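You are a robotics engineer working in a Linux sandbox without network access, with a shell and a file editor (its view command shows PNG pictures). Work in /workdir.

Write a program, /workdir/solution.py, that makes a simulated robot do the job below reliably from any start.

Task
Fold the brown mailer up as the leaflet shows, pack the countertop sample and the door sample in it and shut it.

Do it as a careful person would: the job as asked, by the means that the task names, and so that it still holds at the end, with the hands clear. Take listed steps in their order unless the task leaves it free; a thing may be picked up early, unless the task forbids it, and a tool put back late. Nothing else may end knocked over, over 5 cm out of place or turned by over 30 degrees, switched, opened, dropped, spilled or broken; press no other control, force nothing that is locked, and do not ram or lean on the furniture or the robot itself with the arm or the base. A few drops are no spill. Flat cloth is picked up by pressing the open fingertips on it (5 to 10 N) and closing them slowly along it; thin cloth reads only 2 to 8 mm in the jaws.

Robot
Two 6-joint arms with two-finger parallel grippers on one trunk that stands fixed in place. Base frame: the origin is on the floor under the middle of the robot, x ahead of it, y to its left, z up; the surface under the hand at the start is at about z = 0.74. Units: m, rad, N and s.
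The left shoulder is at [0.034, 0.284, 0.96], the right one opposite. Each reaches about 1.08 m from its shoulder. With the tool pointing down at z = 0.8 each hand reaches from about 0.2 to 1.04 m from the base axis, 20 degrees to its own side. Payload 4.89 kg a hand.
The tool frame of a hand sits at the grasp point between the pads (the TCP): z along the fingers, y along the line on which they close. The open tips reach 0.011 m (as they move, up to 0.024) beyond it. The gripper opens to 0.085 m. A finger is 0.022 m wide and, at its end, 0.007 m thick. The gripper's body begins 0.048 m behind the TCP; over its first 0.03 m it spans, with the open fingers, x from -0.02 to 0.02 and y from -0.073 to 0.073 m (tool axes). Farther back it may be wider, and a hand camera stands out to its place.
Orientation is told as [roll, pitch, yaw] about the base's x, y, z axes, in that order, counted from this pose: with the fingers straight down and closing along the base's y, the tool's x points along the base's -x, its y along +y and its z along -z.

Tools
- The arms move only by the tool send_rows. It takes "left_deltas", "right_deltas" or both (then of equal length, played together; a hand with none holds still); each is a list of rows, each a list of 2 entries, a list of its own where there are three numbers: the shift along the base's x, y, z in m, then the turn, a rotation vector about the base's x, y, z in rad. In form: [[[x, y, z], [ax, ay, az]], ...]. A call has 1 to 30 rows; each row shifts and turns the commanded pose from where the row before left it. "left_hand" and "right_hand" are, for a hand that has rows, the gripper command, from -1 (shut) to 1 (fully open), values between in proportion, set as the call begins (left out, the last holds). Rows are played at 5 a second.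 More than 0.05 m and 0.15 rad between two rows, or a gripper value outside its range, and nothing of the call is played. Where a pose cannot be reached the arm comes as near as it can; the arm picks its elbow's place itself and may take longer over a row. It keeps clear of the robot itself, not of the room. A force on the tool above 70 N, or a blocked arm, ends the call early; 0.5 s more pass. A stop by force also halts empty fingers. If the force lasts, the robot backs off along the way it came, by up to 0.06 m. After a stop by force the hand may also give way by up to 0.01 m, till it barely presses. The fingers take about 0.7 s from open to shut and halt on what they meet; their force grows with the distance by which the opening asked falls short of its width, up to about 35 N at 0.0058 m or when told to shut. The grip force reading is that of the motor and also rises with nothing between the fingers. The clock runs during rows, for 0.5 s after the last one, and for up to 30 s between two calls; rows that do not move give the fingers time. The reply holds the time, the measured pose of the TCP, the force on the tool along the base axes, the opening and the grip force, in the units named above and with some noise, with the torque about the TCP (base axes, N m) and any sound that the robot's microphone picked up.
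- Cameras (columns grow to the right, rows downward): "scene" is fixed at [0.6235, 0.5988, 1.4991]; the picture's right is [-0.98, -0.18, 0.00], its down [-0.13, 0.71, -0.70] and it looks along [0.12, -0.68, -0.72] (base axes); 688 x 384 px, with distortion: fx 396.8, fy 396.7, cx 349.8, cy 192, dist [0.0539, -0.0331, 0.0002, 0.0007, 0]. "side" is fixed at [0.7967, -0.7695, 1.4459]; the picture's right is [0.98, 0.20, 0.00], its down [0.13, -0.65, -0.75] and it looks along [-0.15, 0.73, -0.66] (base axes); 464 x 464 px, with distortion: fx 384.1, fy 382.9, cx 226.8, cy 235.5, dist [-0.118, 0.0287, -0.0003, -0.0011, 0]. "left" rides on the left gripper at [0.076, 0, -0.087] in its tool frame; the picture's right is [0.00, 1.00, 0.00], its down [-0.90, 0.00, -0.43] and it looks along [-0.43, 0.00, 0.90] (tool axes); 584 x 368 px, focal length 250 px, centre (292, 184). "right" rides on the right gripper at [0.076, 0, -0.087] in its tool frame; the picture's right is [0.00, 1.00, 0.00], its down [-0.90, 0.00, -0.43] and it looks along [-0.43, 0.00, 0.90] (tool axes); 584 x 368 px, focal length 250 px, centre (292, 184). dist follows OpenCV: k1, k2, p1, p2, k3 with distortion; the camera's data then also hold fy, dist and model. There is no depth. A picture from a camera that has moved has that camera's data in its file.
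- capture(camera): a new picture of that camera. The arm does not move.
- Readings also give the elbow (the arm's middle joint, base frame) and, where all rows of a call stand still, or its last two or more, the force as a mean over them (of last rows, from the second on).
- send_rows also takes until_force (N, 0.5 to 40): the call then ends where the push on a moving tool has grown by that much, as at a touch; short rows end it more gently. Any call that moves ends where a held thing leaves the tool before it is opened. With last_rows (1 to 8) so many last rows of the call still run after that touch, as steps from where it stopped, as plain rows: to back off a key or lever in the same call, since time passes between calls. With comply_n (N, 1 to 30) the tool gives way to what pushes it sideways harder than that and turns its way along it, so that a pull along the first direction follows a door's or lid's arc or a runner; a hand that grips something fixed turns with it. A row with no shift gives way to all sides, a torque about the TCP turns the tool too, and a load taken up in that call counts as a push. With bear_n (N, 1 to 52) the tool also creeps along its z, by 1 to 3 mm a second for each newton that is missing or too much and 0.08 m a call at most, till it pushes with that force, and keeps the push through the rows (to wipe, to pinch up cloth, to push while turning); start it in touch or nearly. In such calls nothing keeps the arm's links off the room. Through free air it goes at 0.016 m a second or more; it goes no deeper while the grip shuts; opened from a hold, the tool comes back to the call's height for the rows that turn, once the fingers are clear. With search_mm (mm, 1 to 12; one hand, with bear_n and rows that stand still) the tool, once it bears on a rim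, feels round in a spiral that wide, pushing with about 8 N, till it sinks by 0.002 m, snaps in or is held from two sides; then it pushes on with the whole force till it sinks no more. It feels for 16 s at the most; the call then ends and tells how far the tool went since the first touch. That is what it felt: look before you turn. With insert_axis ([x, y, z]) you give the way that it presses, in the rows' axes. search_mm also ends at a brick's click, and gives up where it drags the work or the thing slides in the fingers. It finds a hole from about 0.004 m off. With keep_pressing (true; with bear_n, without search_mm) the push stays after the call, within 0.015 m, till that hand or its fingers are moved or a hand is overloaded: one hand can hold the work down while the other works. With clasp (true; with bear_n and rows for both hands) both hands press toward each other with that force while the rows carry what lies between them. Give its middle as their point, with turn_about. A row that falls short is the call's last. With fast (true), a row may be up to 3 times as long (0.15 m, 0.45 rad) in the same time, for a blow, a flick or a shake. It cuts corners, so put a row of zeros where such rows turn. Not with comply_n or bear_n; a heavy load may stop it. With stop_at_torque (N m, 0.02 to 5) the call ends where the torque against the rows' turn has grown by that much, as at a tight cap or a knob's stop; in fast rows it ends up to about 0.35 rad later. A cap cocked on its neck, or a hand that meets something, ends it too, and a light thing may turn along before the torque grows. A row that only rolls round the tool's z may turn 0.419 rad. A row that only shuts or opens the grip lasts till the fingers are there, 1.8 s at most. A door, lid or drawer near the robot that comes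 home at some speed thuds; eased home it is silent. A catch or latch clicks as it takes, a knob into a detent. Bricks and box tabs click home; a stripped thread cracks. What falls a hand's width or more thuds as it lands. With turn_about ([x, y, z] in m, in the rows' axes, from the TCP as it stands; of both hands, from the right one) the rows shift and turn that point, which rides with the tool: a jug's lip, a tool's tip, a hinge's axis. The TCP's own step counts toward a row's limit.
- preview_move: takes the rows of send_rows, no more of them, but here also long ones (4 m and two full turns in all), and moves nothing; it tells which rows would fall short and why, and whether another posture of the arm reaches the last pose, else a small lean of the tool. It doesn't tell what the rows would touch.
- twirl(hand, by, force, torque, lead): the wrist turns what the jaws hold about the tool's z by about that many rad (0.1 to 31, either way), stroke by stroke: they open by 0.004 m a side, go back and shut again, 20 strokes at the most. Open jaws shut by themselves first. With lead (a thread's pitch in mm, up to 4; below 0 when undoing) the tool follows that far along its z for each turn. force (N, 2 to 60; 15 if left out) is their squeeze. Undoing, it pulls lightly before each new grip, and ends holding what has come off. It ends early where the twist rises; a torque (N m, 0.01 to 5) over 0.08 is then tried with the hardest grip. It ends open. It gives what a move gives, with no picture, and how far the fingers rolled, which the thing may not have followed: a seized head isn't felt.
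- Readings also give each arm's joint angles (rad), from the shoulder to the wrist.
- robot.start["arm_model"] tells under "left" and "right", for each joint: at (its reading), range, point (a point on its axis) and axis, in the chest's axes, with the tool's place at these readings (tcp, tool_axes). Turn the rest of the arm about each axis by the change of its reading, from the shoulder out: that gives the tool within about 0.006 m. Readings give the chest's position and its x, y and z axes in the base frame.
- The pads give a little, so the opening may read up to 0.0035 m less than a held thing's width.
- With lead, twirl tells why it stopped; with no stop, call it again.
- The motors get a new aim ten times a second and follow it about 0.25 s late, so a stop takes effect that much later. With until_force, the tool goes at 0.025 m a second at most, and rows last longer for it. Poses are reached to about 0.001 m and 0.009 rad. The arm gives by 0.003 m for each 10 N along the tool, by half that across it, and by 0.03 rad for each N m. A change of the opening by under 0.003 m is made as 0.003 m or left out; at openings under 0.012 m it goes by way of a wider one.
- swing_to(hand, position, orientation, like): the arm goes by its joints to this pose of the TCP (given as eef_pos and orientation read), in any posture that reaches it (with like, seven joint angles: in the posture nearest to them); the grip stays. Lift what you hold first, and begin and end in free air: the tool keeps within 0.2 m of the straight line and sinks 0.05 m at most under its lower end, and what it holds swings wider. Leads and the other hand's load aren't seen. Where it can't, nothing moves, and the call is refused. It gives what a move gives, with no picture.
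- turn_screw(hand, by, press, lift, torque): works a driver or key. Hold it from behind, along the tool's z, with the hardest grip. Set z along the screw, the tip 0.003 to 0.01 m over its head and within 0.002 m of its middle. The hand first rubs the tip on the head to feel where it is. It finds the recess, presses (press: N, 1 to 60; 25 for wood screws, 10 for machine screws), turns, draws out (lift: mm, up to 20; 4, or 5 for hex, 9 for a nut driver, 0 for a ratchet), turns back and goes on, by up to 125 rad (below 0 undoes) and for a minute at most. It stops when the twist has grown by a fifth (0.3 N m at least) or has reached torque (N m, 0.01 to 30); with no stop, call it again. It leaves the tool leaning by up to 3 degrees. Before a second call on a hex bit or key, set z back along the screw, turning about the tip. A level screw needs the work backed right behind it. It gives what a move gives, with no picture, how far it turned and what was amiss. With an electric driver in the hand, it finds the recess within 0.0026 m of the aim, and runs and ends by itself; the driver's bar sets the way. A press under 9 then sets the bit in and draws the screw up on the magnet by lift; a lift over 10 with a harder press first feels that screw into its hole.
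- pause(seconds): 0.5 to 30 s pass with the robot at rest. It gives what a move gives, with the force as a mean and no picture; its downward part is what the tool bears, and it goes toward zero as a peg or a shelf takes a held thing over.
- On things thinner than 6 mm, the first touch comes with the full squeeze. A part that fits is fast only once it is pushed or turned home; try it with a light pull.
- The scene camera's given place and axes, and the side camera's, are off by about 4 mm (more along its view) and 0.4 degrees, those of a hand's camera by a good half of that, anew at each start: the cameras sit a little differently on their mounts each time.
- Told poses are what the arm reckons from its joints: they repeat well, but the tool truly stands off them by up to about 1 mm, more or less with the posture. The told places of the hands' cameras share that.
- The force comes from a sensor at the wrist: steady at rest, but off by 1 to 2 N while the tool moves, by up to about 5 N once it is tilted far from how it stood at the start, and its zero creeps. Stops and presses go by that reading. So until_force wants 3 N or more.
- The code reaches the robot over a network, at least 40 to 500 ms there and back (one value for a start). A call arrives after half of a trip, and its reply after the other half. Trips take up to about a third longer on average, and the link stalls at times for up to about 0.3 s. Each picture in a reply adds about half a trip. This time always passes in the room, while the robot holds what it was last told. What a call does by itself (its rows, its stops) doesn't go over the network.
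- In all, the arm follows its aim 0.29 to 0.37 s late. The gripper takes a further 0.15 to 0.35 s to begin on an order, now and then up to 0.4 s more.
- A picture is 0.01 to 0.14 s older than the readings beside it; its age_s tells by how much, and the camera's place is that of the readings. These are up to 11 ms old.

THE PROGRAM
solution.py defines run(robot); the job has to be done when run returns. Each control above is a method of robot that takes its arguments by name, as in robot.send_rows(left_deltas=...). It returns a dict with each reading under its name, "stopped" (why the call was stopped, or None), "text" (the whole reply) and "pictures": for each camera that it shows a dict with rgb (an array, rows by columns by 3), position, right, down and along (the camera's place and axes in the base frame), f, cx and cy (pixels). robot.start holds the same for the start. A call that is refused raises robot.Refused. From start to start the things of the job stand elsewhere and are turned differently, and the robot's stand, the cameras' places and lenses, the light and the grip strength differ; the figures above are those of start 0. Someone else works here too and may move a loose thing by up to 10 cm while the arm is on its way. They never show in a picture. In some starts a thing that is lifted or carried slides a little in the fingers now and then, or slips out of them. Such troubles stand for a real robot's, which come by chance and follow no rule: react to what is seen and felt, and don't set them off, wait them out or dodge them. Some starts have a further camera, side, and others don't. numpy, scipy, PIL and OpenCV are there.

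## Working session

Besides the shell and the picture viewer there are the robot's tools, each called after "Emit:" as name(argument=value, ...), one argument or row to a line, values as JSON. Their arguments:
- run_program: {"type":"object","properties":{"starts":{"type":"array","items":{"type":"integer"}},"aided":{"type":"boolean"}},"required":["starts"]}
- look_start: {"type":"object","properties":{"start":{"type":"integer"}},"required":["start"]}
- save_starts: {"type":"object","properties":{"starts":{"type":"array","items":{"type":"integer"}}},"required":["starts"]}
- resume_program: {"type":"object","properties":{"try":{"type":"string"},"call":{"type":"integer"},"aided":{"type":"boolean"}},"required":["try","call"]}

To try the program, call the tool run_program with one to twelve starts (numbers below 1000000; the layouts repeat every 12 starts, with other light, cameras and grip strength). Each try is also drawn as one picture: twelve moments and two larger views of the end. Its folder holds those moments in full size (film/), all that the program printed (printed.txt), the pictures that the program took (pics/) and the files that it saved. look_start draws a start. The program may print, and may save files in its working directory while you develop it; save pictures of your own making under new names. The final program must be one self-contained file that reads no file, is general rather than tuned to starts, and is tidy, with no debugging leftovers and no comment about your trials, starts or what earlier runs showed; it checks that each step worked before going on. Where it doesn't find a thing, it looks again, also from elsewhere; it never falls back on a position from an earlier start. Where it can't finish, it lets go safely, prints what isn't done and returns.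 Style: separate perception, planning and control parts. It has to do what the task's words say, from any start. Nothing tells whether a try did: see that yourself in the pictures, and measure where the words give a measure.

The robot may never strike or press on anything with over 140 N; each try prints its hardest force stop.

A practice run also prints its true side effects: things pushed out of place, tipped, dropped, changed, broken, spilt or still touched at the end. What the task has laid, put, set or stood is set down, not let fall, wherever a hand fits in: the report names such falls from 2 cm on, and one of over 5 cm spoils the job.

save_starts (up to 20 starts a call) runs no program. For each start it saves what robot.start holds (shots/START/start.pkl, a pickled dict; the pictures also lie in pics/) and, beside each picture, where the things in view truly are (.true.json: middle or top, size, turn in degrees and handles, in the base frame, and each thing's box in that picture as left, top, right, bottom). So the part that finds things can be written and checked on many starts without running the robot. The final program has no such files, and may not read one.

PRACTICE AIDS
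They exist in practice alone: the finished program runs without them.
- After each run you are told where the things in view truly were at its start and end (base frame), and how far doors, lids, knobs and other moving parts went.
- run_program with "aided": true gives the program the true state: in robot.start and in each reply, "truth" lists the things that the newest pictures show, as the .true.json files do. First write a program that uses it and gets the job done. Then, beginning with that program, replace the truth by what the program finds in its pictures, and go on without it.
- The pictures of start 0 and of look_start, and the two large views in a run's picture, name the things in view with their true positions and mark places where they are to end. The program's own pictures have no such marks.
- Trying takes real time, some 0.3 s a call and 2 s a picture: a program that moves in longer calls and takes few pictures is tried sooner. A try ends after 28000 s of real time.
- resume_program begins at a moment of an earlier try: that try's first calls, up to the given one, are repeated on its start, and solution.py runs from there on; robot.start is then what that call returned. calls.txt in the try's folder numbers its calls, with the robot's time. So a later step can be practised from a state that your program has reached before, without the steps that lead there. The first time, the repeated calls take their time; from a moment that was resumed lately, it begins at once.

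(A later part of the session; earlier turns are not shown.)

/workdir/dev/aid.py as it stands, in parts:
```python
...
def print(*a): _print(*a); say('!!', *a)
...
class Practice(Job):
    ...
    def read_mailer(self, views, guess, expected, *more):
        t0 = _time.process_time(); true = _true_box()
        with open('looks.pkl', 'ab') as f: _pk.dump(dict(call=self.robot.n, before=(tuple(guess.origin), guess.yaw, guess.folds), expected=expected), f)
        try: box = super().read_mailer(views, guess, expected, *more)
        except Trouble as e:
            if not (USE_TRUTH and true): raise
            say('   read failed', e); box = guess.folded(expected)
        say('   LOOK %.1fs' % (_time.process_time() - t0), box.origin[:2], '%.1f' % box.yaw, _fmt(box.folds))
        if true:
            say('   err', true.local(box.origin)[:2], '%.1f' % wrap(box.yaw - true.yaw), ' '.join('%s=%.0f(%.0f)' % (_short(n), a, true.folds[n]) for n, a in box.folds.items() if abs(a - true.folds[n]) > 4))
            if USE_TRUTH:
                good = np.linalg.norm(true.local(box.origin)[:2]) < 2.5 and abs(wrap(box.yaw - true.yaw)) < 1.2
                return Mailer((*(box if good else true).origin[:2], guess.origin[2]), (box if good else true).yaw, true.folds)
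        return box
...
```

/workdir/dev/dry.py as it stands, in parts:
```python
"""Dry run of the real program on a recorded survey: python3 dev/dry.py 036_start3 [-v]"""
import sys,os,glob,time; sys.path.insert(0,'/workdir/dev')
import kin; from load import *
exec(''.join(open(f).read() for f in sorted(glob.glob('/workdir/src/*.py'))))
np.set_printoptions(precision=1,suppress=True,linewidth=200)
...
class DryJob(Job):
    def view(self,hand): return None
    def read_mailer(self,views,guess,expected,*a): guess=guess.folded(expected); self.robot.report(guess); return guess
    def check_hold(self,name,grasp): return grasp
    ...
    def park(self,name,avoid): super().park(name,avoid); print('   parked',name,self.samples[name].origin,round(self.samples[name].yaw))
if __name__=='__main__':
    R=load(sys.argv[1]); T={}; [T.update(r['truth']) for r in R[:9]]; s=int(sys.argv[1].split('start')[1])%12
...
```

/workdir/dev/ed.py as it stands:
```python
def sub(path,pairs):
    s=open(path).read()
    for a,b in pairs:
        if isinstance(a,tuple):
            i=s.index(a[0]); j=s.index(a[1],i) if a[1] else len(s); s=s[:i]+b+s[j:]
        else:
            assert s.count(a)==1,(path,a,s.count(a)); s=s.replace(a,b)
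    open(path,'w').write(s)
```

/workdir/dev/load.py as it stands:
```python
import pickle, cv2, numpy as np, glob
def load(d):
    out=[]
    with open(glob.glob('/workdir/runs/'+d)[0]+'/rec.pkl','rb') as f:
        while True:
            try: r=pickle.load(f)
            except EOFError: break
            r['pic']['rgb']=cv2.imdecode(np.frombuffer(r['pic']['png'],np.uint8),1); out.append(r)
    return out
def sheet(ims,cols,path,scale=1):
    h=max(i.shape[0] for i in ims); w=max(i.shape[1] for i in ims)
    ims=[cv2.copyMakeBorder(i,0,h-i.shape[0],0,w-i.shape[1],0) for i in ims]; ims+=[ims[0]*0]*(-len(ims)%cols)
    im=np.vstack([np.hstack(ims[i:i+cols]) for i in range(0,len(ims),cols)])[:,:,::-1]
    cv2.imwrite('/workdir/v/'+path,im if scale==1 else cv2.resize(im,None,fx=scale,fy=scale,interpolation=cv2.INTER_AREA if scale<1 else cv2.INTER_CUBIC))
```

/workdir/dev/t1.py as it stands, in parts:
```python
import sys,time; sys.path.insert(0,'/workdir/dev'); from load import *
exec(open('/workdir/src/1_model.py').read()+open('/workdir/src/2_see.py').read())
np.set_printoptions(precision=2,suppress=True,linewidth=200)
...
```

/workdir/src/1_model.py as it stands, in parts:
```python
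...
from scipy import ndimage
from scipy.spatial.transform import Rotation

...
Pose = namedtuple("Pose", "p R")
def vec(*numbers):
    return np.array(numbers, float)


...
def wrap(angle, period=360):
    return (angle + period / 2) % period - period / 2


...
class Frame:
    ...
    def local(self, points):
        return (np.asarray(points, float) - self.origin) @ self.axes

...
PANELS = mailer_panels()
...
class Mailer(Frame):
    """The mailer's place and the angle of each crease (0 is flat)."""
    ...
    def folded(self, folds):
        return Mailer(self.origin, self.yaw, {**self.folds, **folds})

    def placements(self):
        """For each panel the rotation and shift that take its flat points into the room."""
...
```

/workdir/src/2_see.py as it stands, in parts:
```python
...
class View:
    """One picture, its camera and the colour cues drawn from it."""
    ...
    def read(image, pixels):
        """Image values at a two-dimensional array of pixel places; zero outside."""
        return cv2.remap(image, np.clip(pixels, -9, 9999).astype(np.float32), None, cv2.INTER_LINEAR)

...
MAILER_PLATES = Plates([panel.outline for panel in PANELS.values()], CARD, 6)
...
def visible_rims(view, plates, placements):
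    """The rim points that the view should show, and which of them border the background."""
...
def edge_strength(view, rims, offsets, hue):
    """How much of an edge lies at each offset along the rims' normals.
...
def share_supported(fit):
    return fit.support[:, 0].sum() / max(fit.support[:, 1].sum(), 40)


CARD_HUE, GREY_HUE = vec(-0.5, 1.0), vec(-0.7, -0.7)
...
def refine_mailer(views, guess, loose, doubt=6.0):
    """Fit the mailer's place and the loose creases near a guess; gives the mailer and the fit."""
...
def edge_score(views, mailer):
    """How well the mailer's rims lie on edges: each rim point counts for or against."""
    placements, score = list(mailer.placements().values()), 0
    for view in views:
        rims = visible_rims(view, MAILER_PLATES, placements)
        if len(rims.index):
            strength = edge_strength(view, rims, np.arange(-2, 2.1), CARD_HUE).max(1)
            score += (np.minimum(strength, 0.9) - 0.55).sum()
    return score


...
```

Emit:
run_program(
  starts=[16,17,19,22],
  aided=true,
)

```text
start 16: the program ran to its end; ended at 631 s after 375 calls; force stops 0; side effects: none; picture: runs/039_start16/film.png
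truly, at the start (base frame, m): brown mailer middle [0.658, 0.078, 0.741], turned -69.0 degrees; countertop sample middle [0.627, -0.24, 0.749], turned 39.0 degrees; brown mailer inside top [0.661, 0.08, 0.743], turned -69.0 degrees; door sample middle [0.844, -0.152, 0.749], turned -127.0 degrees; brown mailer left front ear middle [0.528, 0.16, 0.741], turned to -0.0 degrees (shut 90.0, open 0.0); brown mailer left outer wall middle [0.611, 0.201, 0.741], turned to 0.0 degrees (shut 90.0, open 0.0); filter bowl middle [0.69, -0.5, 0.846], turned -90.0 degrees; brown mailer left wall top middle [0.599, 0.234, 0.741], turned to 0.0 degrees (shut 90.0, open 0.0); brown mailer left inner wall middle [0.586, 0.267, 0.741], turned to 0.0 degrees (shut 90.0, open 0.0); brown mailer front wall middle [0.57, 0.045, 0.741], turned to 0.0 degrees (shut 90.0, open 0.0); brown mailer right inner wall middle [0.729, -0.111, 0.741], turned to 0.0 degrees (shut 90.0, open 0.0); brown mailer right front ear middle [0.614, -0.069, 0.741], turned to -0.0 degrees (shut 90.0, open 0.0); brown mailer left back ear middle [0.701, 0.226, 0.741], turned to 0.0 degrees (shut 90.0, open 0.0); brown mailer right wall top middle [0.717, -0.078, 0.741], turned to 0.0 degrees (shut 90.0, open 0.0); brown mailer right outer wall middle [0.704, -0.044, 0.741], turned to 0.0 degrees (shut 90.0, open 0.0); brown mailer back wall middle [0.746, 0.112, 0.741], turned to -0.0 degrees (shut 90.0, open 0.0)
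truly, at the end (base frame, m): brown mailer middle [0.543, 0.046, 0.741], turned -90.0 degrees; countertop sample middle [0.6, -0.241, 0.749], turned 0.0 degrees; brown mailer inside top [0.547, 0.046, 0.743], turned -90.0 degrees; door sample middle [0.78, -0.201, 0.749], turned -180.0 degrees; brown mailer left lid wing middle [0.627, 0.158, 0.865], turned to 1.3 degrees (shut 90.0, open 0.0); brown mailer right lid wing middle [0.629, -0.064, 0.865], turned to 0.0 degrees (shut 90.0, open 0.0); brown mailer tuck flap middle [0.644, 0.047, 0.952], turned to 0.9 degrees (shut 90.0, open 0.0); brown mailer left front ear middle [0.506, 0.141, 0.775], turned to 90.3 degrees (shut 90.0, open 0.0); brown mailer right front ear middle [0.507, -0.05, 0.775], turned to 87.4 degrees (shut 90.0, open 0.0); brown mailer lid middle [0.628, 0.047, 0.864], turned to 0.2 degrees (shut 90.0, open 0.0); brown mailer left back ear middle [0.583, 0.144, 0.777], turned to 85.1 degrees (shut 90.0, open 0.0); brown mailer right back ear middle [0.584, -0.05, 0.777], turned to 85.9 degrees (shut 90.0, open 0.0); brown mailer front wall middle [0.479, 0.046, 0.774], turned to 85.1 degrees (shut 90.0, open 0.0); brown mailer left outer wall middle [0.543, 0.177, 0.742], turned to 0.1 degrees (shut 90.0, open 0.0); brown mailer right outer wall middle [0.544, -0.085, 0.742], turned to 0.1 degrees (shut 90.0, open 0.0); brown mailer left wall top middle [0.543, 0.213, 0.742], turned to -0.4 degrees (shut 90.0, open 0.0)
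truly, parts that move: brown mailer left front ear turns from 90 (shut) to 0 (open) degrees: -0 at the start, -34.1 to 172 on the way, 90.3 at the end; brown mailer left outer wall turns from 90 (shut) to 0 (open) degrees: 0 at the start, -0.1 to 0.3 on the way, 0.1 at the end; brown mailer left wall top turns from 90 (shut) to 0 (open) degrees: 0 at the start, -0.9 to 0 on the way, -0.4 at the end; brown mailer left inner wall turns from 90 (shut) to 0 (open) degrees: 0 at the start, 0 to 1 on the way, 0.4 at the end; brown mailer front wall turns from 90 (shut) to 0 (open) degrees: 0 at the start, -1.3 to 151.1 on the way, 85.1 at the end; brown mailer right inner wall turns from 90 (shut) to 0 (open) degrees: 0 at the start, 0 to 0.8 on the way, 0.3 at the end; brown mailer right front ear turns from 90 (shut) to 0 (open) degrees: -0 at the start, -34.1 to 168.5 on the way, 87.4 at the end; brown mailer left back ear turns from 90 (shut) to 0 (open) degrees: 0 at the start, -39 to 164.1 on the way, 85.1 at the end
roll the left side wall in: could not square the mailer up
roll the left side wall in: could not square the mailer up
roll the left side wall in: could not square the mailer up
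Stopped: could not roll the left side wall in.
Not done: roll the left side; roll the right side; slide the box onto the table; pack the samples; shut the lid.

start 17: the program ran to its end; ended at 555 s after 309 calls; force stops 0; side effects: none; picture: runs/039_start17/film.png
truly, at the start (base frame, m): brown mailer middle [0.743, 0.166, 0.741], turned -92.0 degrees; countertop sample middle [0.886, -0.089, 0.749], turned 101.0 degrees; brown mailer inside top [0.747, 0.166, 0.743], turned -92.0 degrees; door sample middle [0.8, -0.234, 0.749], turned -53.0 degrees; filter bowl middle [0.74, -0.5, 0.846], turned -90.0 degrees; brown mailer left front ear middle [0.656, 0.292, 0.741], turned to -0.0 degrees (shut 90.0, open 0.0); brown mailer front wall middle [0.65, 0.17, 0.741], turned to 0.0 degrees (shut 90.0, open 0.0); brown mailer left outer wall middle [0.748, 0.297, 0.741], turned to 0.0 degrees (shut 90.0, open 0.0); brown mailer left wall top middle [0.75, 0.333, 0.741], turned to 0.0 degrees (shut 90.0, open 0.0); brown mailer right front ear middle [0.646, 0.047, 0.741], turned to -0.0 degrees (shut 90.0, open 0.0); brown mailer left inner wall middle [0.751, 0.368, 0.741], turned to 0.0 degrees (shut 90.0, open 0.0); white insert cup middle [0.645, 0.51, 0.773], turned -92.0 degrees; teal insert cup middle [0.732, 0.51, 0.773], turned -84.0 degrees; brown mailer right inner wall middle [0.735, -0.036, 0.741], turned to 0.0 degrees (shut 90.0, open 0.0); brown mailer right outer wall middle [0.738, 0.035, 0.741], turned to 0.0 degrees (shut 90.0, open 0.0); brown mailer left back ear middle [0.841, 0.285, 0.741], turned to 0.0 degrees (shut 90.0, open 0.0)
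truly, at the end (base frame, m): brown mailer middle [0.592, 0.066, 0.741], turned -90.0 degrees; countertop sample middle [0.962, -0.107, 0.749], turned 89.0 degrees; brown mailer inside top [0.596, 0.066, 0.743], turned -90.0 degrees; door sample middle [0.8, -0.234, 0.749], turned -53.0 degrees; brown mailer left lid wing middle [0.671, 0.177, 0.866], turned to 1.2 degrees (shut 90.0, open 0.0); brown mailer right lid wing middle [0.672, -0.045, 0.866], turned to 0.0 degrees (shut 90.0, open 0.0); brown mailer tuck flap middle [0.684, 0.066, 0.953], turned to 0.3 degrees (shut 90.0, open 0.0); brown mailer right front ear middle [0.555, -0.031, 0.775], turned to 86.7 degrees (shut 90.0, open 0.0); brown mailer left front ear middle [0.555, 0.161, 0.775], turned to 89.9 degrees (shut 90.0, open 0.0); brown mailer lid middle [0.672, 0.066, 0.865], turned to 0.1 degrees (shut 90.0, open 0.0); brown mailer left back ear middle [0.631, 0.163, 0.776], turned to 85.2 degrees (shut 90.0, open 0.0); brown mailer right back ear middle [0.631, -0.03, 0.776], turned to 86.7 degrees (shut 90.0, open 0.0); brown mailer front wall middle [0.528, 0.066, 0.774], turned to 84.8 degrees (shut 90.0, open 0.0); brown mailer right outer wall middle [0.593, -0.065, 0.742], turned to 0.2 degrees (shut 90.0, open 0.0); brown mailer left outer wall middle [0.592, 0.197, 0.742], turned to 0.1 degrees (shut 90.0, open 0.0); brown mailer right wall top middle [0.593, -0.101, 0.742], turned to -0.4 degrees (shut 90.0, open 0.0)
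truly, parts that move: brown mailer left front ear turns from 90 (shut) to 0 (open) degrees: -0 at the start, -34.5 to 172 on the way, 89.9 at the end; brown mailer front wall turns from 90 (shut) to 0 (open) degrees: 0 at the start, -1.4 to 151.2 on the way, 84.8 at the end; brown mailer left outer wall turns from 90 (shut) to 0 (open) degrees: 0 at the start, -0.1 to 0.2 on the way, 0.1 at the end; brown mailer left wall top turns from 90 (shut) to 0 (open) degrees: 0 at the start, -1 to 0 on the way, -0.4 at the end; brown mailer right front ear turns from 90 (shut) to 0 (open) degrees: -0 at the start, -34.5 to 167.8 on the way, 86.7 at the end; brown mailer left inner wall turns from 90 (shut) to 0 (open) degrees: 0 at the start, 0 to 1 on the way, 0.3 at the end; brown mailer right inner wall turns from 90 (shut) to 0 (open) degrees: 0 at the start, 0 to 0.8 on the way, 0.4 at the end; brown mailer right outer wall turns from 90 (shut) to 0 (open) degrees: 0 at the start, 0 to 0.2 on the way, 0.2 at the end
lay the blank out: the fingers missed the sample
roll the left side wall in: could not square the mailer up
roll the left side wall in: could not square the mailer up
roll the left side wall in: could not square the mailer up
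Stopped: could not roll the left side wall in.
Not done: roll the left side; roll the right side; slide the box onto the table; pack the samples; shut the lid.

start 19: the program ran to its end; ended at 532 s after 288 calls; force stops 0; side effects: none; picture: runs/039_start19/film.png
truly, at the start (base frame, m): brown mailer middle [0.682, 0.281, 0.741], turned -87.0 degrees; countertop sample middle [0.628, -0.155, 0.749], turned 6.0 degrees; brown mailer inside top [0.686, 0.281, 0.743], turned -87.0 degrees; door sample middle [0.849, 0.009, 0.749], turned 90.0 degrees; filter bowl middle [0.69, -0.4, 0.846], turned -90.0 degrees; brown mailer left front ear middle [0.583, 0.398, 0.741], turned to -0.0 degrees (shut 90.0, open 0.0); brown mailer front wall middle [0.589, 0.276, 0.741], turned to 0.0 degrees (shut 90.0, open 0.0); brown mailer left outer wall middle [0.675, 0.412, 0.741], turned to 0.0 degrees (shut 90.0, open 0.0); brown mailer left wall top middle [0.674, 0.447, 0.741], turned to 0.0 degrees (shut 90.0, open 0.0); brown mailer left inner wall middle [0.672, 0.483, 0.741], turned to 0.0 degrees (shut 90.0, open 0.0); brown mailer left back ear middle [0.768, 0.408, 0.741], turned to 0.0 degrees (shut 90.0, open 0.0); brown mailer right front ear middle [0.596, 0.154, 0.741], turned to -0.0 degrees (shut 90.0, open 0.0); brown mailer back wall middle [0.776, 0.286, 0.741], turned to -0.0 degrees (shut 90.0, open 0.0); brown mailer right outer wall middle [0.689, 0.15, 0.741], turned to 0.0 degrees (shut 90.0, open 0.0); white insert cup middle [0.595, 0.61, 0.773], turned -92.0 degrees; teal insert cup middle [0.682, 0.61, 0.773], turned -84.0 degrees
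truly, at the end (base frame, m): brown mailer middle [0.544, 0.153, 0.741], turned -90.0 degrees; countertop sample middle [0.628, -0.155, 0.749], turned 6.0 degrees; brown mailer inside top [0.548, 0.153, 0.743], turned -90.0 degrees; door sample middle [0.782, -0.079, 0.749], turned 0.0 degrees; brown mailer left lid wing middle [0.621, 0.265, 0.866], turned to 1.3 degrees (shut 90.0, open 0.0); brown mailer right lid wing middle [0.622, 0.042, 0.866], turned to 0.0 degrees (shut 90.0, open 0.0); brown mailer tuck flap middle [0.633, 0.154, 0.953], turned to 0.9 degrees (shut 90.0, open 0.0); brown mailer right front ear middle [0.507, 0.057, 0.775], turned to 87.3 degrees (shut 90.0, open 0.0); brown mailer left front ear middle [0.507, 0.248, 0.775], turned to 90.1 degrees (shut 90.0, open 0.0); brown mailer lid middle [0.622, 0.154, 0.865], turned to -0.1 degrees (shut 90.0, open 0.0); brown mailer left back ear middle [0.581, 0.25, 0.776], turned to 86.7 degrees (shut 90.0, open 0.0); brown mailer right back ear middle [0.582, 0.057, 0.776], turned to 87.1 degrees (shut 90.0, open 0.0); brown mailer front wall middle [0.48, 0.153, 0.774], turned to 85.6 degrees (shut 90.0, open 0.0); brown mailer left outer wall middle [0.543, 0.284, 0.742], turned to 0.1 degrees (shut 90.0, open 0.0); brown mailer right outer wall middle [0.544, 0.022, 0.742], turned to 0.1 degrees (shut 90.0, open 0.0); brown mailer left wall top middle [0.543, 0.32, 0.742], turned to -0.4 degrees (shut 90.0, open 0.0)
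truly, parts that move: brown mailer left front ear turns from 90 (shut) to 0 (open) degrees: -0 at the start, -36.4 to 172 on the way, 90.1 at the end; brown mailer front wall turns from 90 (shut) to 0 (open) degrees: 0 at the start, -1.6 to 151.8 on the way, 85.6 at the end; brown mailer left outer wall turns from 90 (shut) to 0 (open) degrees: 0 at the start, -0.1 to 0.3 on the way, 0.1 at the end; brown mailer left wall top turns from 90 (shut) to 0 (open) degrees: 0 at the start, -0.9 to 0.1 on the way, -0.4 at the end; brown mailer left inner wall turns from 90 (shut) to 0 (open) degrees: 0 at the start, 0 to 0.9 on the way, 0.3 at the end; brown mailer left back ear turns from 90 (shut) to 0 (open) degrees: 0 at the start, -41.9 to 167.1 on the way, 86.7 at the end; brown mailer right front ear turns from 90 (shut) to 0 (open) degrees: -0 at the start, -36.4 to 168.3 on the way, 87.3 at the end; brown mailer back wall turns from 90 (shut) to 0 (open) degrees: -0 at the start, -1.1 to 153.4 on the way, 82.5 at the end
roll the left side wall in: could not square the mailer up
roll the left side wall in: could not square the mailer up
roll the left side wall in: could not square the mailer up
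Stopped: could not roll the left side wall in.
Not done: roll the left side; roll the right side; slide the box onto the table; pack the samples; shut the lid.

start 22: the program ran to its end; ended at 612 s after 316 calls; force stops 0; side effects: none; picture: runs/039_start22/film.png
truly, at the start (base frame, m): brown mailer middle [0.663, 0.065, 0.741], turned -56.0 degrees; countertop sample middle [0.678, -0.221, 0.749], turned 167.0 degrees; brown mailer inside top [0.666, 0.067, 0.743], turned -56.0 degrees; door sample middle [0.572, -0.242, 0.749], turned 102.0 degrees; brown mailer left back ear middle [0.672, 0.219, 0.741], turned to 0.0 degrees (shut 90.0, open 0.0); brown mailer left wall top middle [0.57, 0.204, 0.741], turned to 0.0 degrees (shut 90.0, open 0.0); brown mailer left outer wall middle [0.59, 0.174, 0.741], turned to 0.0 degrees (shut 90.0, open 0.0); brown mailer left inner wall middle [0.551, 0.233, 0.741], turned to 0.0 degrees (shut 90.0, open 0.0); brown mailer left lid wing middle [0.757, 0.262, 0.741], turned to 0.0 degrees (shut 90.0, open 0.0); brown mailer back wall middle [0.741, 0.118, 0.741], turned to -0.0 degrees (shut 90.0, open 0.0); brown mailer left front ear middle [0.518, 0.115, 0.741], turned to -0.0 degrees (shut 90.0, open 0.0); white insert cup middle [0.595, 0.46, 0.773], turned -92.0 degrees; teal insert cup middle [0.682, 0.46, 0.773], turned -84.0 degrees; brown mailer lid middle [0.818, 0.169, 0.741], turned to -0.0 degrees (shut 90.0, open 0.0); brown mailer front wall middle [0.585, 0.013, 0.741], turned to 0.0 degrees (shut 90.0, open 0.0); teal insert cup middle [0.769, 0.46, 0.773], turned -96.0 degrees
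truly, at the end (base frame, m): brown mailer middle [0.544, 0.03, 0.741], turned -90.0 degrees; countertop sample middle [0.701, -0.234, 0.749], turned 180.0 degrees; brown mailer inside top [0.548, 0.03, 0.743], turned -90.0 degrees; door sample middle [0.583, -0.314, 0.749], turned -90.0 degrees; brown mailer left lid wing middle [0.629, 0.141, 0.865], turned to 1.3 degrees (shut 90.0, open 0.0); brown mailer right lid wing middle [0.629, -0.082, 0.865], turned to 0.0 degrees (shut 90.0, open 0.0); brown mailer tuck flap middle [0.645, 0.03, 0.951], turned to 1.0 degrees (shut 90.0, open 0.0); brown mailer right front ear middle [0.507, -0.067, 0.775], turned to 86.6 degrees (shut 90.0, open 0.0); brown mailer left front ear middle [0.508, 0.125, 0.775], turned to 89.9 degrees (shut 90.0, open 0.0); brown mailer lid middle [0.629, 0.03, 0.864], turned to 0.1 degrees (shut 90.0, open 0.0); brown mailer right back ear middle [0.584, -0.066, 0.777], turned to 88.7 degrees (shut 90.0, open 0.0); brown mailer left back ear middle [0.584, 0.126, 0.777], turned to 87.8 degrees (shut 90.0, open 0.0); brown mailer front wall middle [0.48, 0.03, 0.774], turned to 85.9 degrees (shut 90.0, open 0.0); brown mailer right outer wall middle [0.544, -0.101, 0.742], turned to 0.3 degrees (shut 90.0, open 0.0); brown mailer left outer wall middle [0.544, 0.161, 0.742], turned to 0.1 degrees (shut 90.0, open 0.0); brown mailer right wall top middle [0.544, -0.137, 0.742], turned to -0.4 degrees (shut 90.0, open 0.0)
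truly, parts that move: brown mailer left back ear turns from 90 (shut) to 0 (open) degrees: 0 at the start, -39.3 to 168.1 on the way, 87.8 at the end; brown mailer left wall top turns from 90 (shut) to 0 (open) degrees: 0 at the start, -0.8 to 0.1 on the way, -0.4 at the end; brown mailer left outer wall turns from 90 (shut) to 0 (open) degrees: 0 at the start, -0.1 to 0.1 on the way, 0.1 at the end; brown mailer left inner wall turns from 90 (shut) to 0 (open) degrees: 0 at the start, 0 to 0.9 on the way, 0.4 at the end; brown mailer left lid wing turns from 90 (shut) to 0 (open) degrees: 0 at the start, 0 to 1.4 on the way, 1.3 at the end; brown mailer back wall turns from 90 (shut) to 0 (open) degrees: -0 at the start, -1.1 to 152.6 on the way, 79.1 at the end; brown mailer left front ear turns from 90 (shut) to 0 (open) degrees: -0 at the start, -35.6 to 171.9 on the way, 89.9 at the end; brown mailer lid turns from 90 (shut) to 0 (open) degrees: -0 at the start, -0 to 9.1 on the way, 0.1 at the end
roll the left side wall in: could not square the mailer up
roll the left side wall in: could not square the mailer up
roll the left side wall in: could not square the mailer up
Stopped: could not roll the left side wall in.
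Not done: roll the left side; roll the right side; slide the box onto the table; pack the samples; shut the lid.
```

```bash
cd /workdir && sed -n '/== 5/,$p' runs/039_start22/log.txt | cut -c1-170 | head -42; echo; sed -n '/== 5/,$p' runs/039_start16/log.txt | cut -c1-170 | head -20; echo; grep -n -B14 -A8 "missed the sample" runs/039_start17/log.txt | cut -c1-170; grep -h HELD runs/039*/log.txt
```

```text
== 5 roll the left side from call 181
182 353s stand_aside: l [29 260 290] F[0 -1 0] o85 |
183 357s slide_box: r [-97 0 106] F[-1 0 0] o36 |
184 358s slide_box: r [-79 0 54] F[-1 -1 1] o36 |
185 361s pinch_card: r [-79 0 54] F[-1 0 1] o3 | brown@[542 29 741 -88 0]
186 363s slide_box: r [-59 4 56] F[-1 0 1] o3 | Fw=90 brown@[545 29 742 -90 0]
187 367s straighten_back: l [162 116 116] F[1 -3 1] o0 | Bw=69
188 368s straighten_back: l [113 119 139] F[2 -3 1] o0 | Bw=81
189 370s straighten_back: l [90 119 143] F[2 -3 0] o0 | Bw=91
190 372s straighten_back: l [56 249 192] F[1 -2 -1] o0 | Bw=82
191 374s slide_box: r [-59 4 57] F[-1 0 0] o24 | Fw=86
192 375s slide_box: r [-59 4 146] F[0 0 -1] o24 |
193 379s look: l [-65 125 254] F[0 -1 -1] o85 r [-65 -123 256] F[-1 -1 -2] o85 |
   LOOK 0.5s [544.9  29.8] -0.2 Fw=72 Bw=82 LBe=86 LFe=87 RBe=89 RFe=86
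   err [-0.1 -0.2] -0.2 Fw=72(86)
196 382s stand_aside: l [14 261 289] F[0 -1 0] o85 |
197 386s slide_box: r [-94 2 106] F[-2 -1 0] o36 |
198 388s slide_box: r [-78 1 53] F[-1 0 0] o36 |
199 389s pinch_card: r [-78 1 54] F[-1 0 1] o3 | Fw=73
200 392s slide_box: r [-61 2 57] F[-1 1 2] o3 | Fw=91 Bw=80
201 395s straighten_back: l [154 123 115] F[2 -3 1] o0 |
202 397s straighten_back: l [104 123 139] F[2 -3 0] o0 |
203 398s straighten_back: l [81 123 142] F[2 -3 1] o0 | Bw=91
204 401s straighten_back: l [42 251 192] F[1 -2 0] o0 | Bw=82
205 403s slide_box: r [-61 2 56] F[0 0 0] o24 | Fw=86
206 404s slide_box: r [-61 2 146] F[0 0 -1] o24 |
207 408s look: l [-65 124 253] F[0 -1 -1] o85 r [-64 -122 255] F[0 -1 -2] o85 |
   LOOK 0.3s [544.9  30.2] -0.1 Fw=75 Bw=81 LBe=85 LFe=87 RBe=89 RFe=86
   err [-0.1  0.2] -0.1 Fw=75(86)
210 411s stand_aside: l [14 261 289] F[0 -1 0] o85 |
211 414s slide_box: r [-91 3 106] F[-1 -1 0] o36 |
212 416s slide_box: r [-76 2 53] F[-1 0 0] o36 |
213 418s pinch_card: r [-76 2 54] F[-2 0 1] o3 | Fw=75
214 421s slide_box: r [-62 2 56] F[-1 0 0] o3 | Fw=90 Bw=79
215 424s straighten_back: l [154 123 114] F[2 -3 1] o0 |
216 425s straighten_back: l [105 123 138] F[2 -3 1] o0 |
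217 427s straighten_back: l [81 123 141] F[2 -3 1] o0 | Bw=91
218 430s straighten_back: l [42 251 191] F[1 -2 0] o0 | Bw=82
219 431s slide_box: r [-62 2 56] F[-1 0 0] o24 | Fw=86
220 433s slide_box: r [-62 2 145] F[0 0 -1] o24 |
221 436s look: l [-65 125 252] F[1 -1 -1] o85 r [-66 -121 254] F[0 -1 -2] o85 |
   LOOK 0.3s [544.9  30.1] 0.1 Fw=72 Bw=82 LBe=85 LFe=87 RBe=89 RFe=85

== 5 roll the left side from call 252
253 416s stand_aside: l [25 265 291] F[0 0 1] o85 |
254 420s slide_box: r [-103 0 103] F[-1 0 2] o36 |
255 421s slide_box: r [-82 0 51] F[-1 0 2] o36 |
256 423s pinch_card: r [-82 0 52] F[0 0 3] o3 |
257 426s slide_box: r [-61 7 56] F[-1 0 2] o3 | Fw=90 brown@[543 46 742 -90 0]
258 429s straighten_back: l [158 123 116] F[2 4 0] o0 |
259 430s straighten_back: l [109 125 140] F[2 3 0] o0 | Bw=80
260 432s straighten_back: l [86 125 144] F[2 4 0] o0 | Bw=90
261 434s straighten_back: l [51 255 193] F[2 2 0] o0 | Bw=83
262 436s slide_box: r [-61 7 56] F[0 0 0] o24 | Fw=85
263 437s slide_box: r [-61 8 145] F[0 1 0] o24 |
264 441s look: l [-65 124 254] F[1 1 -1] o85 r [-65 -123 255] F[-1 1 1] o85 |
   LOOK 0.4s [542.1  45.9] -0.1 Fw=74 Bw=85 LBe=86 LFe=87 RBe=86 RFe=87
   err [-0.9 -0.1] -0.1 Fw=74(85)
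267 443s stand_aside: l [17 260 290] F[-1 0 0] o85 |
268 447s slide_box: r [-91 1 106] F[-1 -1 2] o36 |
269 448s slide_box: r [-76 1 53] F[-1 0 1] o36 |
270 450s pinch_card: r [-76 1 53] F[-1 0 2] o3 | Fw=75
271 452s slide_box: r [-61 1 56] F[-1 0 1] o3 | Fw=90 Bw=80

5-6 10s feel_table: r [759 62 27] F[0 0 1] o0 | STOP stopped in row 8 (right hand): the force on the tool changed
6-7 11s feel_table: l [759 271 56] F[1 0 0] o0 |
7-8 13s feel_table: r [759 62 56] F[-1 0 0] o0 |
8-9 15s survey_once: l [605 287 254] F[3 -1 -1] o85 r [605 40 254] F[1 1 0] o85 |
9-12 18s survey_once: l [721 334 309] F[1 0 0] o85 r [720 -7 310] F[-1 0 0] o85 |
10-15 24s survey_once: l [721 374 310] F[0 0 0] o85 r [720 -47 310] F[0 0 0] o85 | teal@[819 510 773 -96 0]
11-   box [742.1 165.8 739.4] -2.3430046594781206 edge [570.  165.8 739.4] 0.0 {'left': np.float64(-0.14999999999997726), 'right': np.float64(0.14999999999997726)} {'door
12-== 1 lay the blank at the table's edge from call 17
13-18 28s stand_aside: l [-192 252 290] F[1 0 1] o85 |
14-19 30s pick: r [145 -222 136] F[0 1 0] o85 | teal@[732 510 773 -84 0]
15-21 32s pick: r [151 -244 99] F[-1 0 -1] o85 |
16-22 34s grip_sample: r [151 -244 55] F[-1 0 0] o63 | countertop@[944 -102 750 87 0]
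17-23 36s grip_sample: r [152 -244 30] F[-1 1 0] o63 | countertop@[962 -107 749 89 0]
18-24 38s grip_sample: r [152 -244 30] F[-1 1 0] o0 |
19:!! lay the blank out: the fingers missed the sample
20-25 40s attempt: r [150 -240 54] F[0 0 -1] o0 |
21-26 41s attempt: r [147 -226 112] F[-1 0 0] o0 |
22-27 42s attempt: l [-192 252 290] F[0 1 0] o85 |
23-28 43s attempt: r [145 -227 184] F[0 0 0] o0 |
24-29 47s look: l [-70 118 254] F[3 -2 -1] o85 r [-61 -129 255] F[1 0 0] o85 |
25-   LOOK 0.1s [741.8 165.8] -2.3 
26-   err [-1.2 -0.3] -0.3 
27-32 50s slide_blank: l [-80 166 83] F[0 0 0] o0 r [80 -166 82] F[0 0 0] o0 |
   HELD [ 1.5  0.  -3.2] -0.8 0.68 true [-1.5  0.1 -1. ] 0
   HELD [-1.6  0.  -1.4] 0.1 1.0 true [-1.6  0.   0.1] 0
   HELD [-0.3 -0.  -3.2] -0.4 0.89 true [-1.   0.2 -1.9] 0
   HELD [-1.1 -0.  -2.4] 0.0 1.0 true [-1.3  0.  -1.4] 0
   HELD [-1.  -0.  -3.9] -0.4 0.93 true [-0.9  0.1 -2.7] 0
   HELD [-0.3 -0.  -3.9] -0.6 0.86 true [-0.9  0.2 -2. ] 0
   HELD [-1.9 -0.  -3.5] 0.2 1.0 true [-1.9  0.5 -3.3] 0
   HELD [-1.7 -0.  -3.9] -0.0 1.0 true [-1.8  0.9 -2.3] 0
   HELD [-1.7 -0.  -2.9] 1.5 0.74 true [-0.8 -0.1 -3.9] 0
   HELD [-0.8 -0.  -4.6] 0.1 0.97 true [-0.8  0.5 -3.1] 0
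   HELD [ 0.9  0.  -0.7] 0.1 0.98 true [ 0.6 -0.2  0.9] 0
   HELD [-0.1 -0.  -0.8] -0.1 1.0 true [-0.1 -0.1  0.9] 0
   HELD [ 2.5  0.  -3.4] -0.8 0.88 true [ 0.4  0.2 -1. ] 0
   HELD [-1.7 -0.   0.3] 1.5 0.73 true [-0.1 -0.5 -0.4] 0
   HELD [ 1.  0. -3.] 0.1 0.86 true [-0.8 -0.5 -0.1] 0
   HELD [ 0.9  0.  -2.4] 0.3 0.92 true [-1.3  0.1 -0.4] 0
```

```bash
cd /workdir && nproc
cat > dev/ev.py <<'E'
"""Replay recorded looks: python3 dev/ev.py 039_start22 ... [-v]"""
import os; os.environ['OMP_NUM_THREADS']=os.environ['OPENBLAS_NUM_THREADS']='1'
import sys,glob,time; sys.path.insert(0,'/workdir/dev')
from load import *; from multiprocessing import Pool
exec(''.join(open(f).read() for f in sorted(glob.glob('/workdir/src/*.py')))); cv2.setNumThreads(1)
if os.path.exists('/tmp/ev_patch.py'): exec(open('/tmp/ev_patch.py').read())
np.set_printoptions(precision=1,suppress=True,linewidth=200)
SH={'left':'L','right':'R','front':'F','back':'B','inner':'i','outer':'o','wall':'w','top':'t','ear':'e','wing':'wg','tuck':''}
short=lambda n:''.join(SH.get(w,w) for w in n.split())
key=lambda n:'brown mailer'+('' if n=='base' else ' '+n.replace('wing','lid wing'))
def looks(d):
    R={r['call']:r for r in load(d)}; f=open(glob.glob('/workdir/runs/'+d)[0]+'/looks.pkl','rb'); out=[]
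    while True:
        try: l=pickle.load(f)
        except EOFError: return out
        rs=[R[l['call']-1],R[l['call']]]; T=rs[1]['truth']; m=T['brown mailer']
        true=Mailer((*vec(*m['centre'][:2])*1000,740),m['yaw']+90,{n:T[key(n)]['now'] for n in PANELS if 'now' in T.get(key(n),{})})
        out.append((l['call'],[View(r['pic'],r['mount'],Pose(*r['pose']),r['opening']) for r in rs],Mailer(*l['before']),l['expected'],true))
def one(d):
    o=[];E=[]
    for call,vs,before,exp,true in looks(d):
        if max(true.folds.values())<10: continue
        t0=time.time(); box,fit=read_mailer(vs,before,exp); e=true.local(box.origin)[:2]; ey=wrap(box.yaw-true.yaw)
        hid=lambda n:(n.endswith('ear') and true.folds[n.split()[0]+' outer wall']>60) or (n.endswith('wing') and true.folds['lid']>40) or (n=='tuck flap' and true.folds['lid']>80)
        bad={n:a-true.folds[n] for n,a in box.folds.items() if not hid(n) and (n in exp or abs(true.folds[n])>5)}; E+=[abs(x) for x in bad.values()]
        s=' '.join('%s=%.0f(%.0f)'%(short(n),box.folds[n],true.folds[n]) for n,x in bad.items() if abs(x)>(8 if 'inner' in n or 'top' in n else 4.5))
        if s or np.abs(e).max()>2.6 or abs(ey)>1.3 or share_supported(fit)<0.62 or '-v' in sys.argv: o.append('%s#%d %.1fs sh%.2f %s %.1f %s'%(d[:3]+'s'+d[9:],call,time.time()-t0,share_supported(fit),e,ey,s))
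    return o,E
if __name__=='__main__':
    ds=[os.path.basename(p) for a in sys.argv[1:] if a[0]!='-' for p in sorted(glob.glob('/workdir/runs/'+a))]
    res=Pool(os.cpu_count()).map(one,ds); L=sum((o for o,_ in res),[]); print('\n'.join(L[:45])); E=np.hstack([e for _,e in res]); print(len(L),'flagged;',len(E),'angles, p50/90/99',np.percentile(E,(50,90,99)))
E
time python3 dev/ev.py '03[89]*' | tail -50; python3 - <<'E'
import sys; sys.path.insert(0,'/workdir/dev')
from load import *
R=load('039_start22'); ims=[r['pic']['rgb'][20:250,140:440] for r in R if r['call'] in(179,180,194,195)]
sheet(ims,2,'a.png',2)
E
```

```text
2
038s1#264 1.4s sh0.86 [0.  0.7] -0.3 Lwt=91(81)
038s1#292 1.2s sh0.85 [-0.2  0.7] -0.5 Rwt=92(82) Riw=88(97)
038s3#207 1.6s sh0.84 [ 0.2 -0.5] -0.1 Liw=81(94)
038s6#121 0.7s sh0.81 [ 0.8 -0.1] -0.3 RBe=-4(-19)
038s6#213 1.7s sh0.81 [2.2 0.3] -0.4 Liw=72(88)
038s6#359 1.5s sh0.71 [ 0.6 -0.4] -0.3 flap=99(104)
038s6#368 0.6s sh0.74 [ 0.4 -0.5] -0.3 Low=95(90)
039s16#266 0.4s sh0.73 [-0.9 -0.1] -0.1 Fw=74(85)
039s16#276 0.3s sh0.78 [-0.6 -0.7] -0.0 Fw=72(85)
039s16#286 0.5s sh0.78 [-0.7 -0.8] -0.1 Fw=72(85)
039s16#291 1.3s sh0.79 [-0.9 -0.8] -0.1 Fw=71(85)
039s16#305 0.5s sh0.80 [-0.9 -0.6] -0.7 Fw=72(85)
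039s16#315 0.5s sh0.79 [-0.4 -0.2] -0.0 Fw=72(85)
039s16#329 0.5s sh0.81 [-0.4 -0.2] -0.0 Fw=72(85)
039s16#334 1.2s sh0.75 [-0.7 -0.3] 0.0 Fw=74(85)
039s16#344 0.4s sh0.79 [-0.1 -0.8] -0.3 Fw=71(85)
039s16#358 0.5s sh0.80 [-0.7 -0.3] 0.3 Fw=72(85)
039s16#368 0.5s sh0.80 [-0.4 -0.1] -0.0 Fw=72(85)
039s16#373 1.4s sh0.81 [-0.6  0. ] 0.0 Fw=71(85)
039s17#180 0.5s sh0.83 [-0.5  0. ] 0.1 Fw=71(85)
039s17#194 0.5s sh0.82 [-1.5  0.4] -0.1 Fw=72(85)
039s17#208 0.4s sh0.78 [-0.9 -0.1] 0.0 Fw=74(85)
039s17#213 1.2s sh0.81 [-0.7 -0.3] -0.0 Fw=71(85)
039s17#227 0.5s sh0.84 [-1.2 -0.2] 0.3 Fw=71(85)
039s17#241 0.5s sh0.83 [-0.7  0.1] 0.2 Fw=71(85)
039s17#255 0.5s sh0.83 [-0.9  0.5] 0.1 Fw=71(85)
039s17#260 1.3s sh0.77 [-0.9  0.4] 0.1 Fw=74(85)
039s17#274 0.4s sh0.83 [-1. -0.] 0.1 Fw=71(85)
039s17#288 0.5s sh0.83 [-0.7 -0.1] 0.1 Fw=71(85)
039s17#302 0.5s sh0.84 [-1.1 -0.1] 0.1 Fw=72(85)
039s17#307 1.2s sh0.79 [-1.3 -0.2] 0.1 Fw=74(85)
039s19#175 0.4s sh0.82 [-0.7 -0.5] -0.0 Fw=74(86)
039s19#185 0.3s sh0.85 [-0.4 -0.1] -0.1 Fw=72(86)
039s19#199 0.5s sh0.83 [-0.2 -0.4] 0.3 Fw=72(86)
039s19#204 1.4s sh0.85 [-0.1 -0.6] 0.3 Fw=72(86)
039s19#214 0.4s sh0.82 [-0.6 -0.2] -0.2 Fw=74(86)
039s19#228 0.4s sh0.85 [-0.7 -0. ] -0.0 Fw=72(86)
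039s19#238 0.4s sh0.81 [-0.1 -0.8] 0.0 Fw=74(86)
039s19#243 1.3s sh0.85 [ 0.  -0.5] 0.0 Fw=72(86)
039s19#257 0.5s sh0.85 [-0.4 -0.4] 0.1 Fw=72(86)
039s19#267 0.6s sh0.84 [-0.8 -0.2] 0.1 Fw=72(86)
039s19#281 0.5s sh0.85 [-0.8  0.1] 0.1 Fw=72(86)
039s19#286 1.3s sh0.83 [-1.3  0. ] 0.1 Fw=74(86)
039s22#195 0.5s sh0.86 [-0.1 -0.2] -0.2 Fw=72(86)
039s22#209 0.3s sh0.84 [-0.1  0.2] -0.1 Fw=75(86)
55 flagged; 787 angles, p50/90/99 [ 0.6  3.1 13.7]
real	0m44.169s
user	1m17.856s
sys	0m1.098s
```

View /workdir/v/a.png

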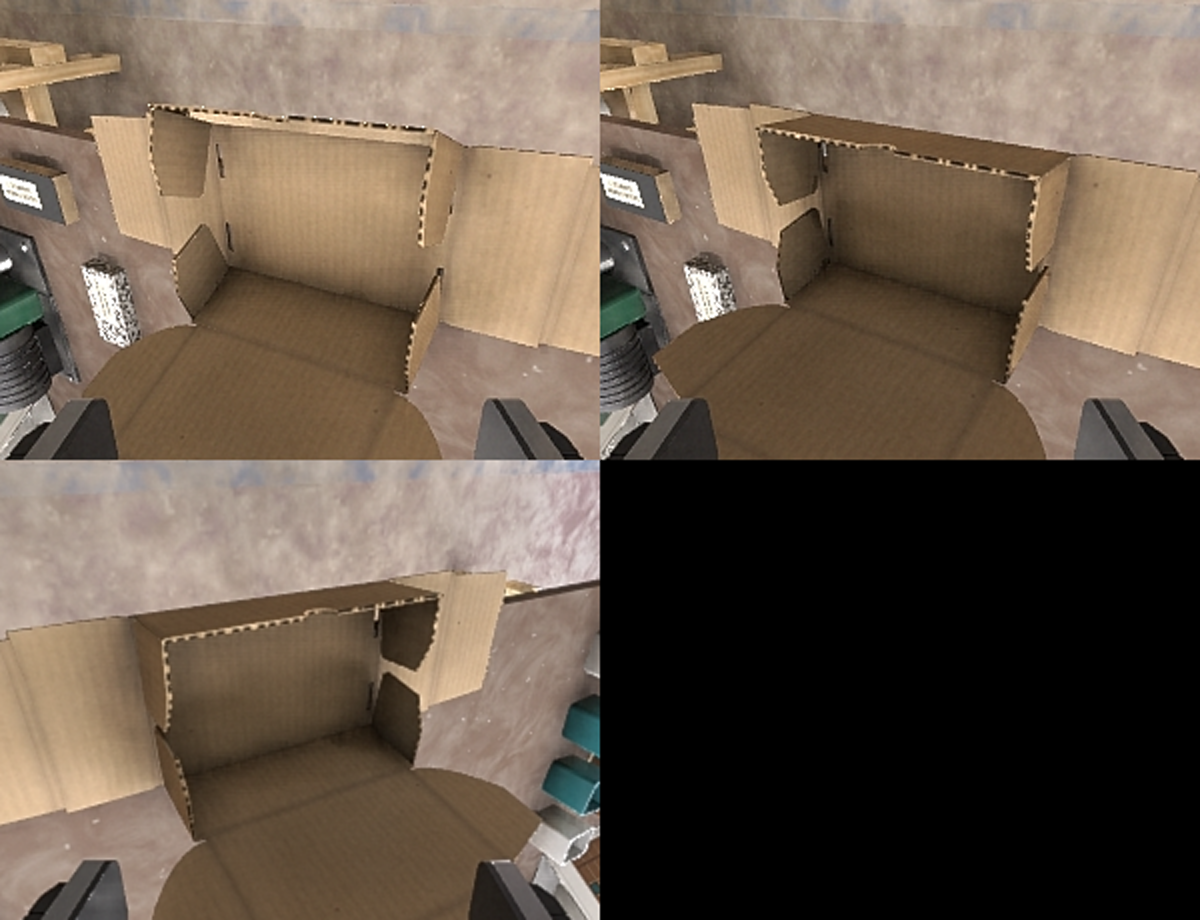

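```bash
cd /workdir && sed -n '/^def visible_rims/,/^def find_edges/p' src/2_see.py | tail -26; python3 - <<'E'
import sys; sys.argv=['x']; exec(open('/workdir/dev/ev.py').read().split("if __name__")[0])
for d,c in(('039_start22',195),('039_start17',180)):
  call,vs,before,exp,true=[l for l in looks(d) if l[0]==c][0]
  for a in(72,86):
    m,_=refine_mailer(vs,true.folded({'front wall':a}),{'front wall':0.5,'left front ear':2,'right front ear':2,'back wall':3}); out={}
    for v in vs:
        r=visible_rims(v,MAILER_PLATES,list(m.placements().values())); s=np.minimum(edge_strength(v,r,np.arange(-2,2.1),CARD_HUE).max(1),0.9)-0.55
        for k,n in enumerate(PANELS):
            w=MAILER_PLATES.owners[r.index]==k
            if 'front' in n or n=='base': out.setdefault(short(n),[]).append('%d/%d:%.1f'%(r.outer[w].sum(),w.sum(),s[w].sum()))
    print(a,round(edge_score(vs,m),1),out)
E
```

```text
    index = np.flatnonzero(shown & (view.read(view.usable, pixels[None])[0] > 0.99))
    return Rims(index, face[index], pixels[index], across[index], np.isinf(behind[index]))


def edge_strength(view, rims, offsets, hue):
    """How much of an edge lies at each offset along the rims' normals.

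    Toward the background the colour must also change as hue says: it weighs the two chroma
    channels such that the thing's own side is the higher one.
    """
    lines = rims.pixels[:, None] + rims.normals[:, None] * offsets[:, None]
    tangents = rims.normals[:, None, ::-1] * (1, -1)

    def step(image, gap):
        ahead, behind = (np.mean([view.read(image, lines + rims.normals[:, None] * way * gap + tangents * k)
                                  for k in (-1.5, 0, 1.5)], 0) for way in (1, -1))
        return behind - ahead, (behind + ahead) / 2

    change, level = step(view.rgb, 0.8)
    contrast = np.linalg.norm(change, axis=2) / (np.linalg.norm(level, axis=2).mean(1, keepdims=True) + 20)
    tint = np.clip(step(view.chroma, 2.0)[0] @ hue / 0.15, 0, 1.5)
    strength = np.sqrt(contrast / 0.15) * np.where(rims.outer[:, None], tint, 0.8)
    return strength * (view.read(view.usable, lines) > 0.99)


def find_edges(view, rims, reach, hue):
72 214.9 {'base': ['28/57:17.4', '28/57:16.8'], 'Fw': ['39/76:19.7', '39/76:16.9'], 'LFe': ['9/31:8.0', '9/31:6.6'], 'RFe': ['9/31:5.6', '9/31:6.6']}
86 220.1 {'base': ['0/29:7.6', '0/29:6.9'], 'Fw': ['32/78:27.2', '32/78:25.5'], 'LFe': ['1/31:10.2', '0/20:7.0'], 'RFe': ['0/20:6.6', '1/31:7.4']}
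72 219.3 {'base': ['28/57:17.3', '28/57:16.4'], 'Fw': ['39/76:24.4', '39/76:26.6'], 'LFe': ['9/31:8.2', '9/31:7.9'], 'RFe': ['9/31:5.9', '9/31:7.3']}
86 204.2 {'base': ['0/29:7.5', '0/29:6.5'], 'Fw': ['32/78:24.9', '32/78:27.1'], 'LFe': ['1/31:8.3', '0/19:6.6'], 'RFe': ['0/20:7.0', '1/31:8.7']}
```

```bash
cd /workdir && python3 - <<'E'
exec(open('/workdir/dev/ed.py').read())
sub('/workdir/src/1_model.py',[("from scipy.spatial.transform import Rotation","from scipy.spatial.distance import cdist\nfrom scipy.spatial.transform import Rotation")])
sub('/workdir/src/2_see.py',[
('''    """How well the mailer's rims lie on edges: each rim point counts for or against."""''','''    """How well the mailer's rims lie on edges; rims that cover each other count only once."""'''),
("            score += (np.minimum(strength, 0.9) - 0.55).sum()\n","""            crowd = np.maximum(0, 1 - cdist(rims.pixels, rims.pixels) / 5).sum(1)
            score += ((np.minimum(strength, 0.9) - 0.55) / crowd).sum()
""")])
E
python3 dev/ev.py '03[89]*' | tail -30
```

```text
038s1#264 2.0s sh0.87 [0.1 0.7] -0.3 Lwt=90(81) Liw=89(99)
038s1#292 2.0s sh0.85 [-0.2  0.7] -0.5 Rwt=93(82) Riw=87(97)
038s3#207 1.8s sh0.84 [ 0.2 -0.4] -0.1 Liw=84(94)
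038s6#359 1.7s sh0.72 [ 0.6 -0.5] -0.3 flap=99(104)
038s6#368 0.7s sh0.74 [ 0.4 -0.5] -0.3 Low=95(90)
039s16#291 2.1s sh0.72 [-0.4 -0.6] -0.4 Lwt=101(-0) Liw=78(0)
039s16#334 1.8s sh0.71 [ 0.1 -0. ] -0.2 Low=92(0) Lwt=93(-0) Liw=95(0)
039s16#373 2.1s sh0.73 [-0.   0.3] -0.2 Lwt=93(-0) Liw=86(0)
8 flagged; 787 angles, p50/90/99 [ 0.6  2.3 10.3]
```

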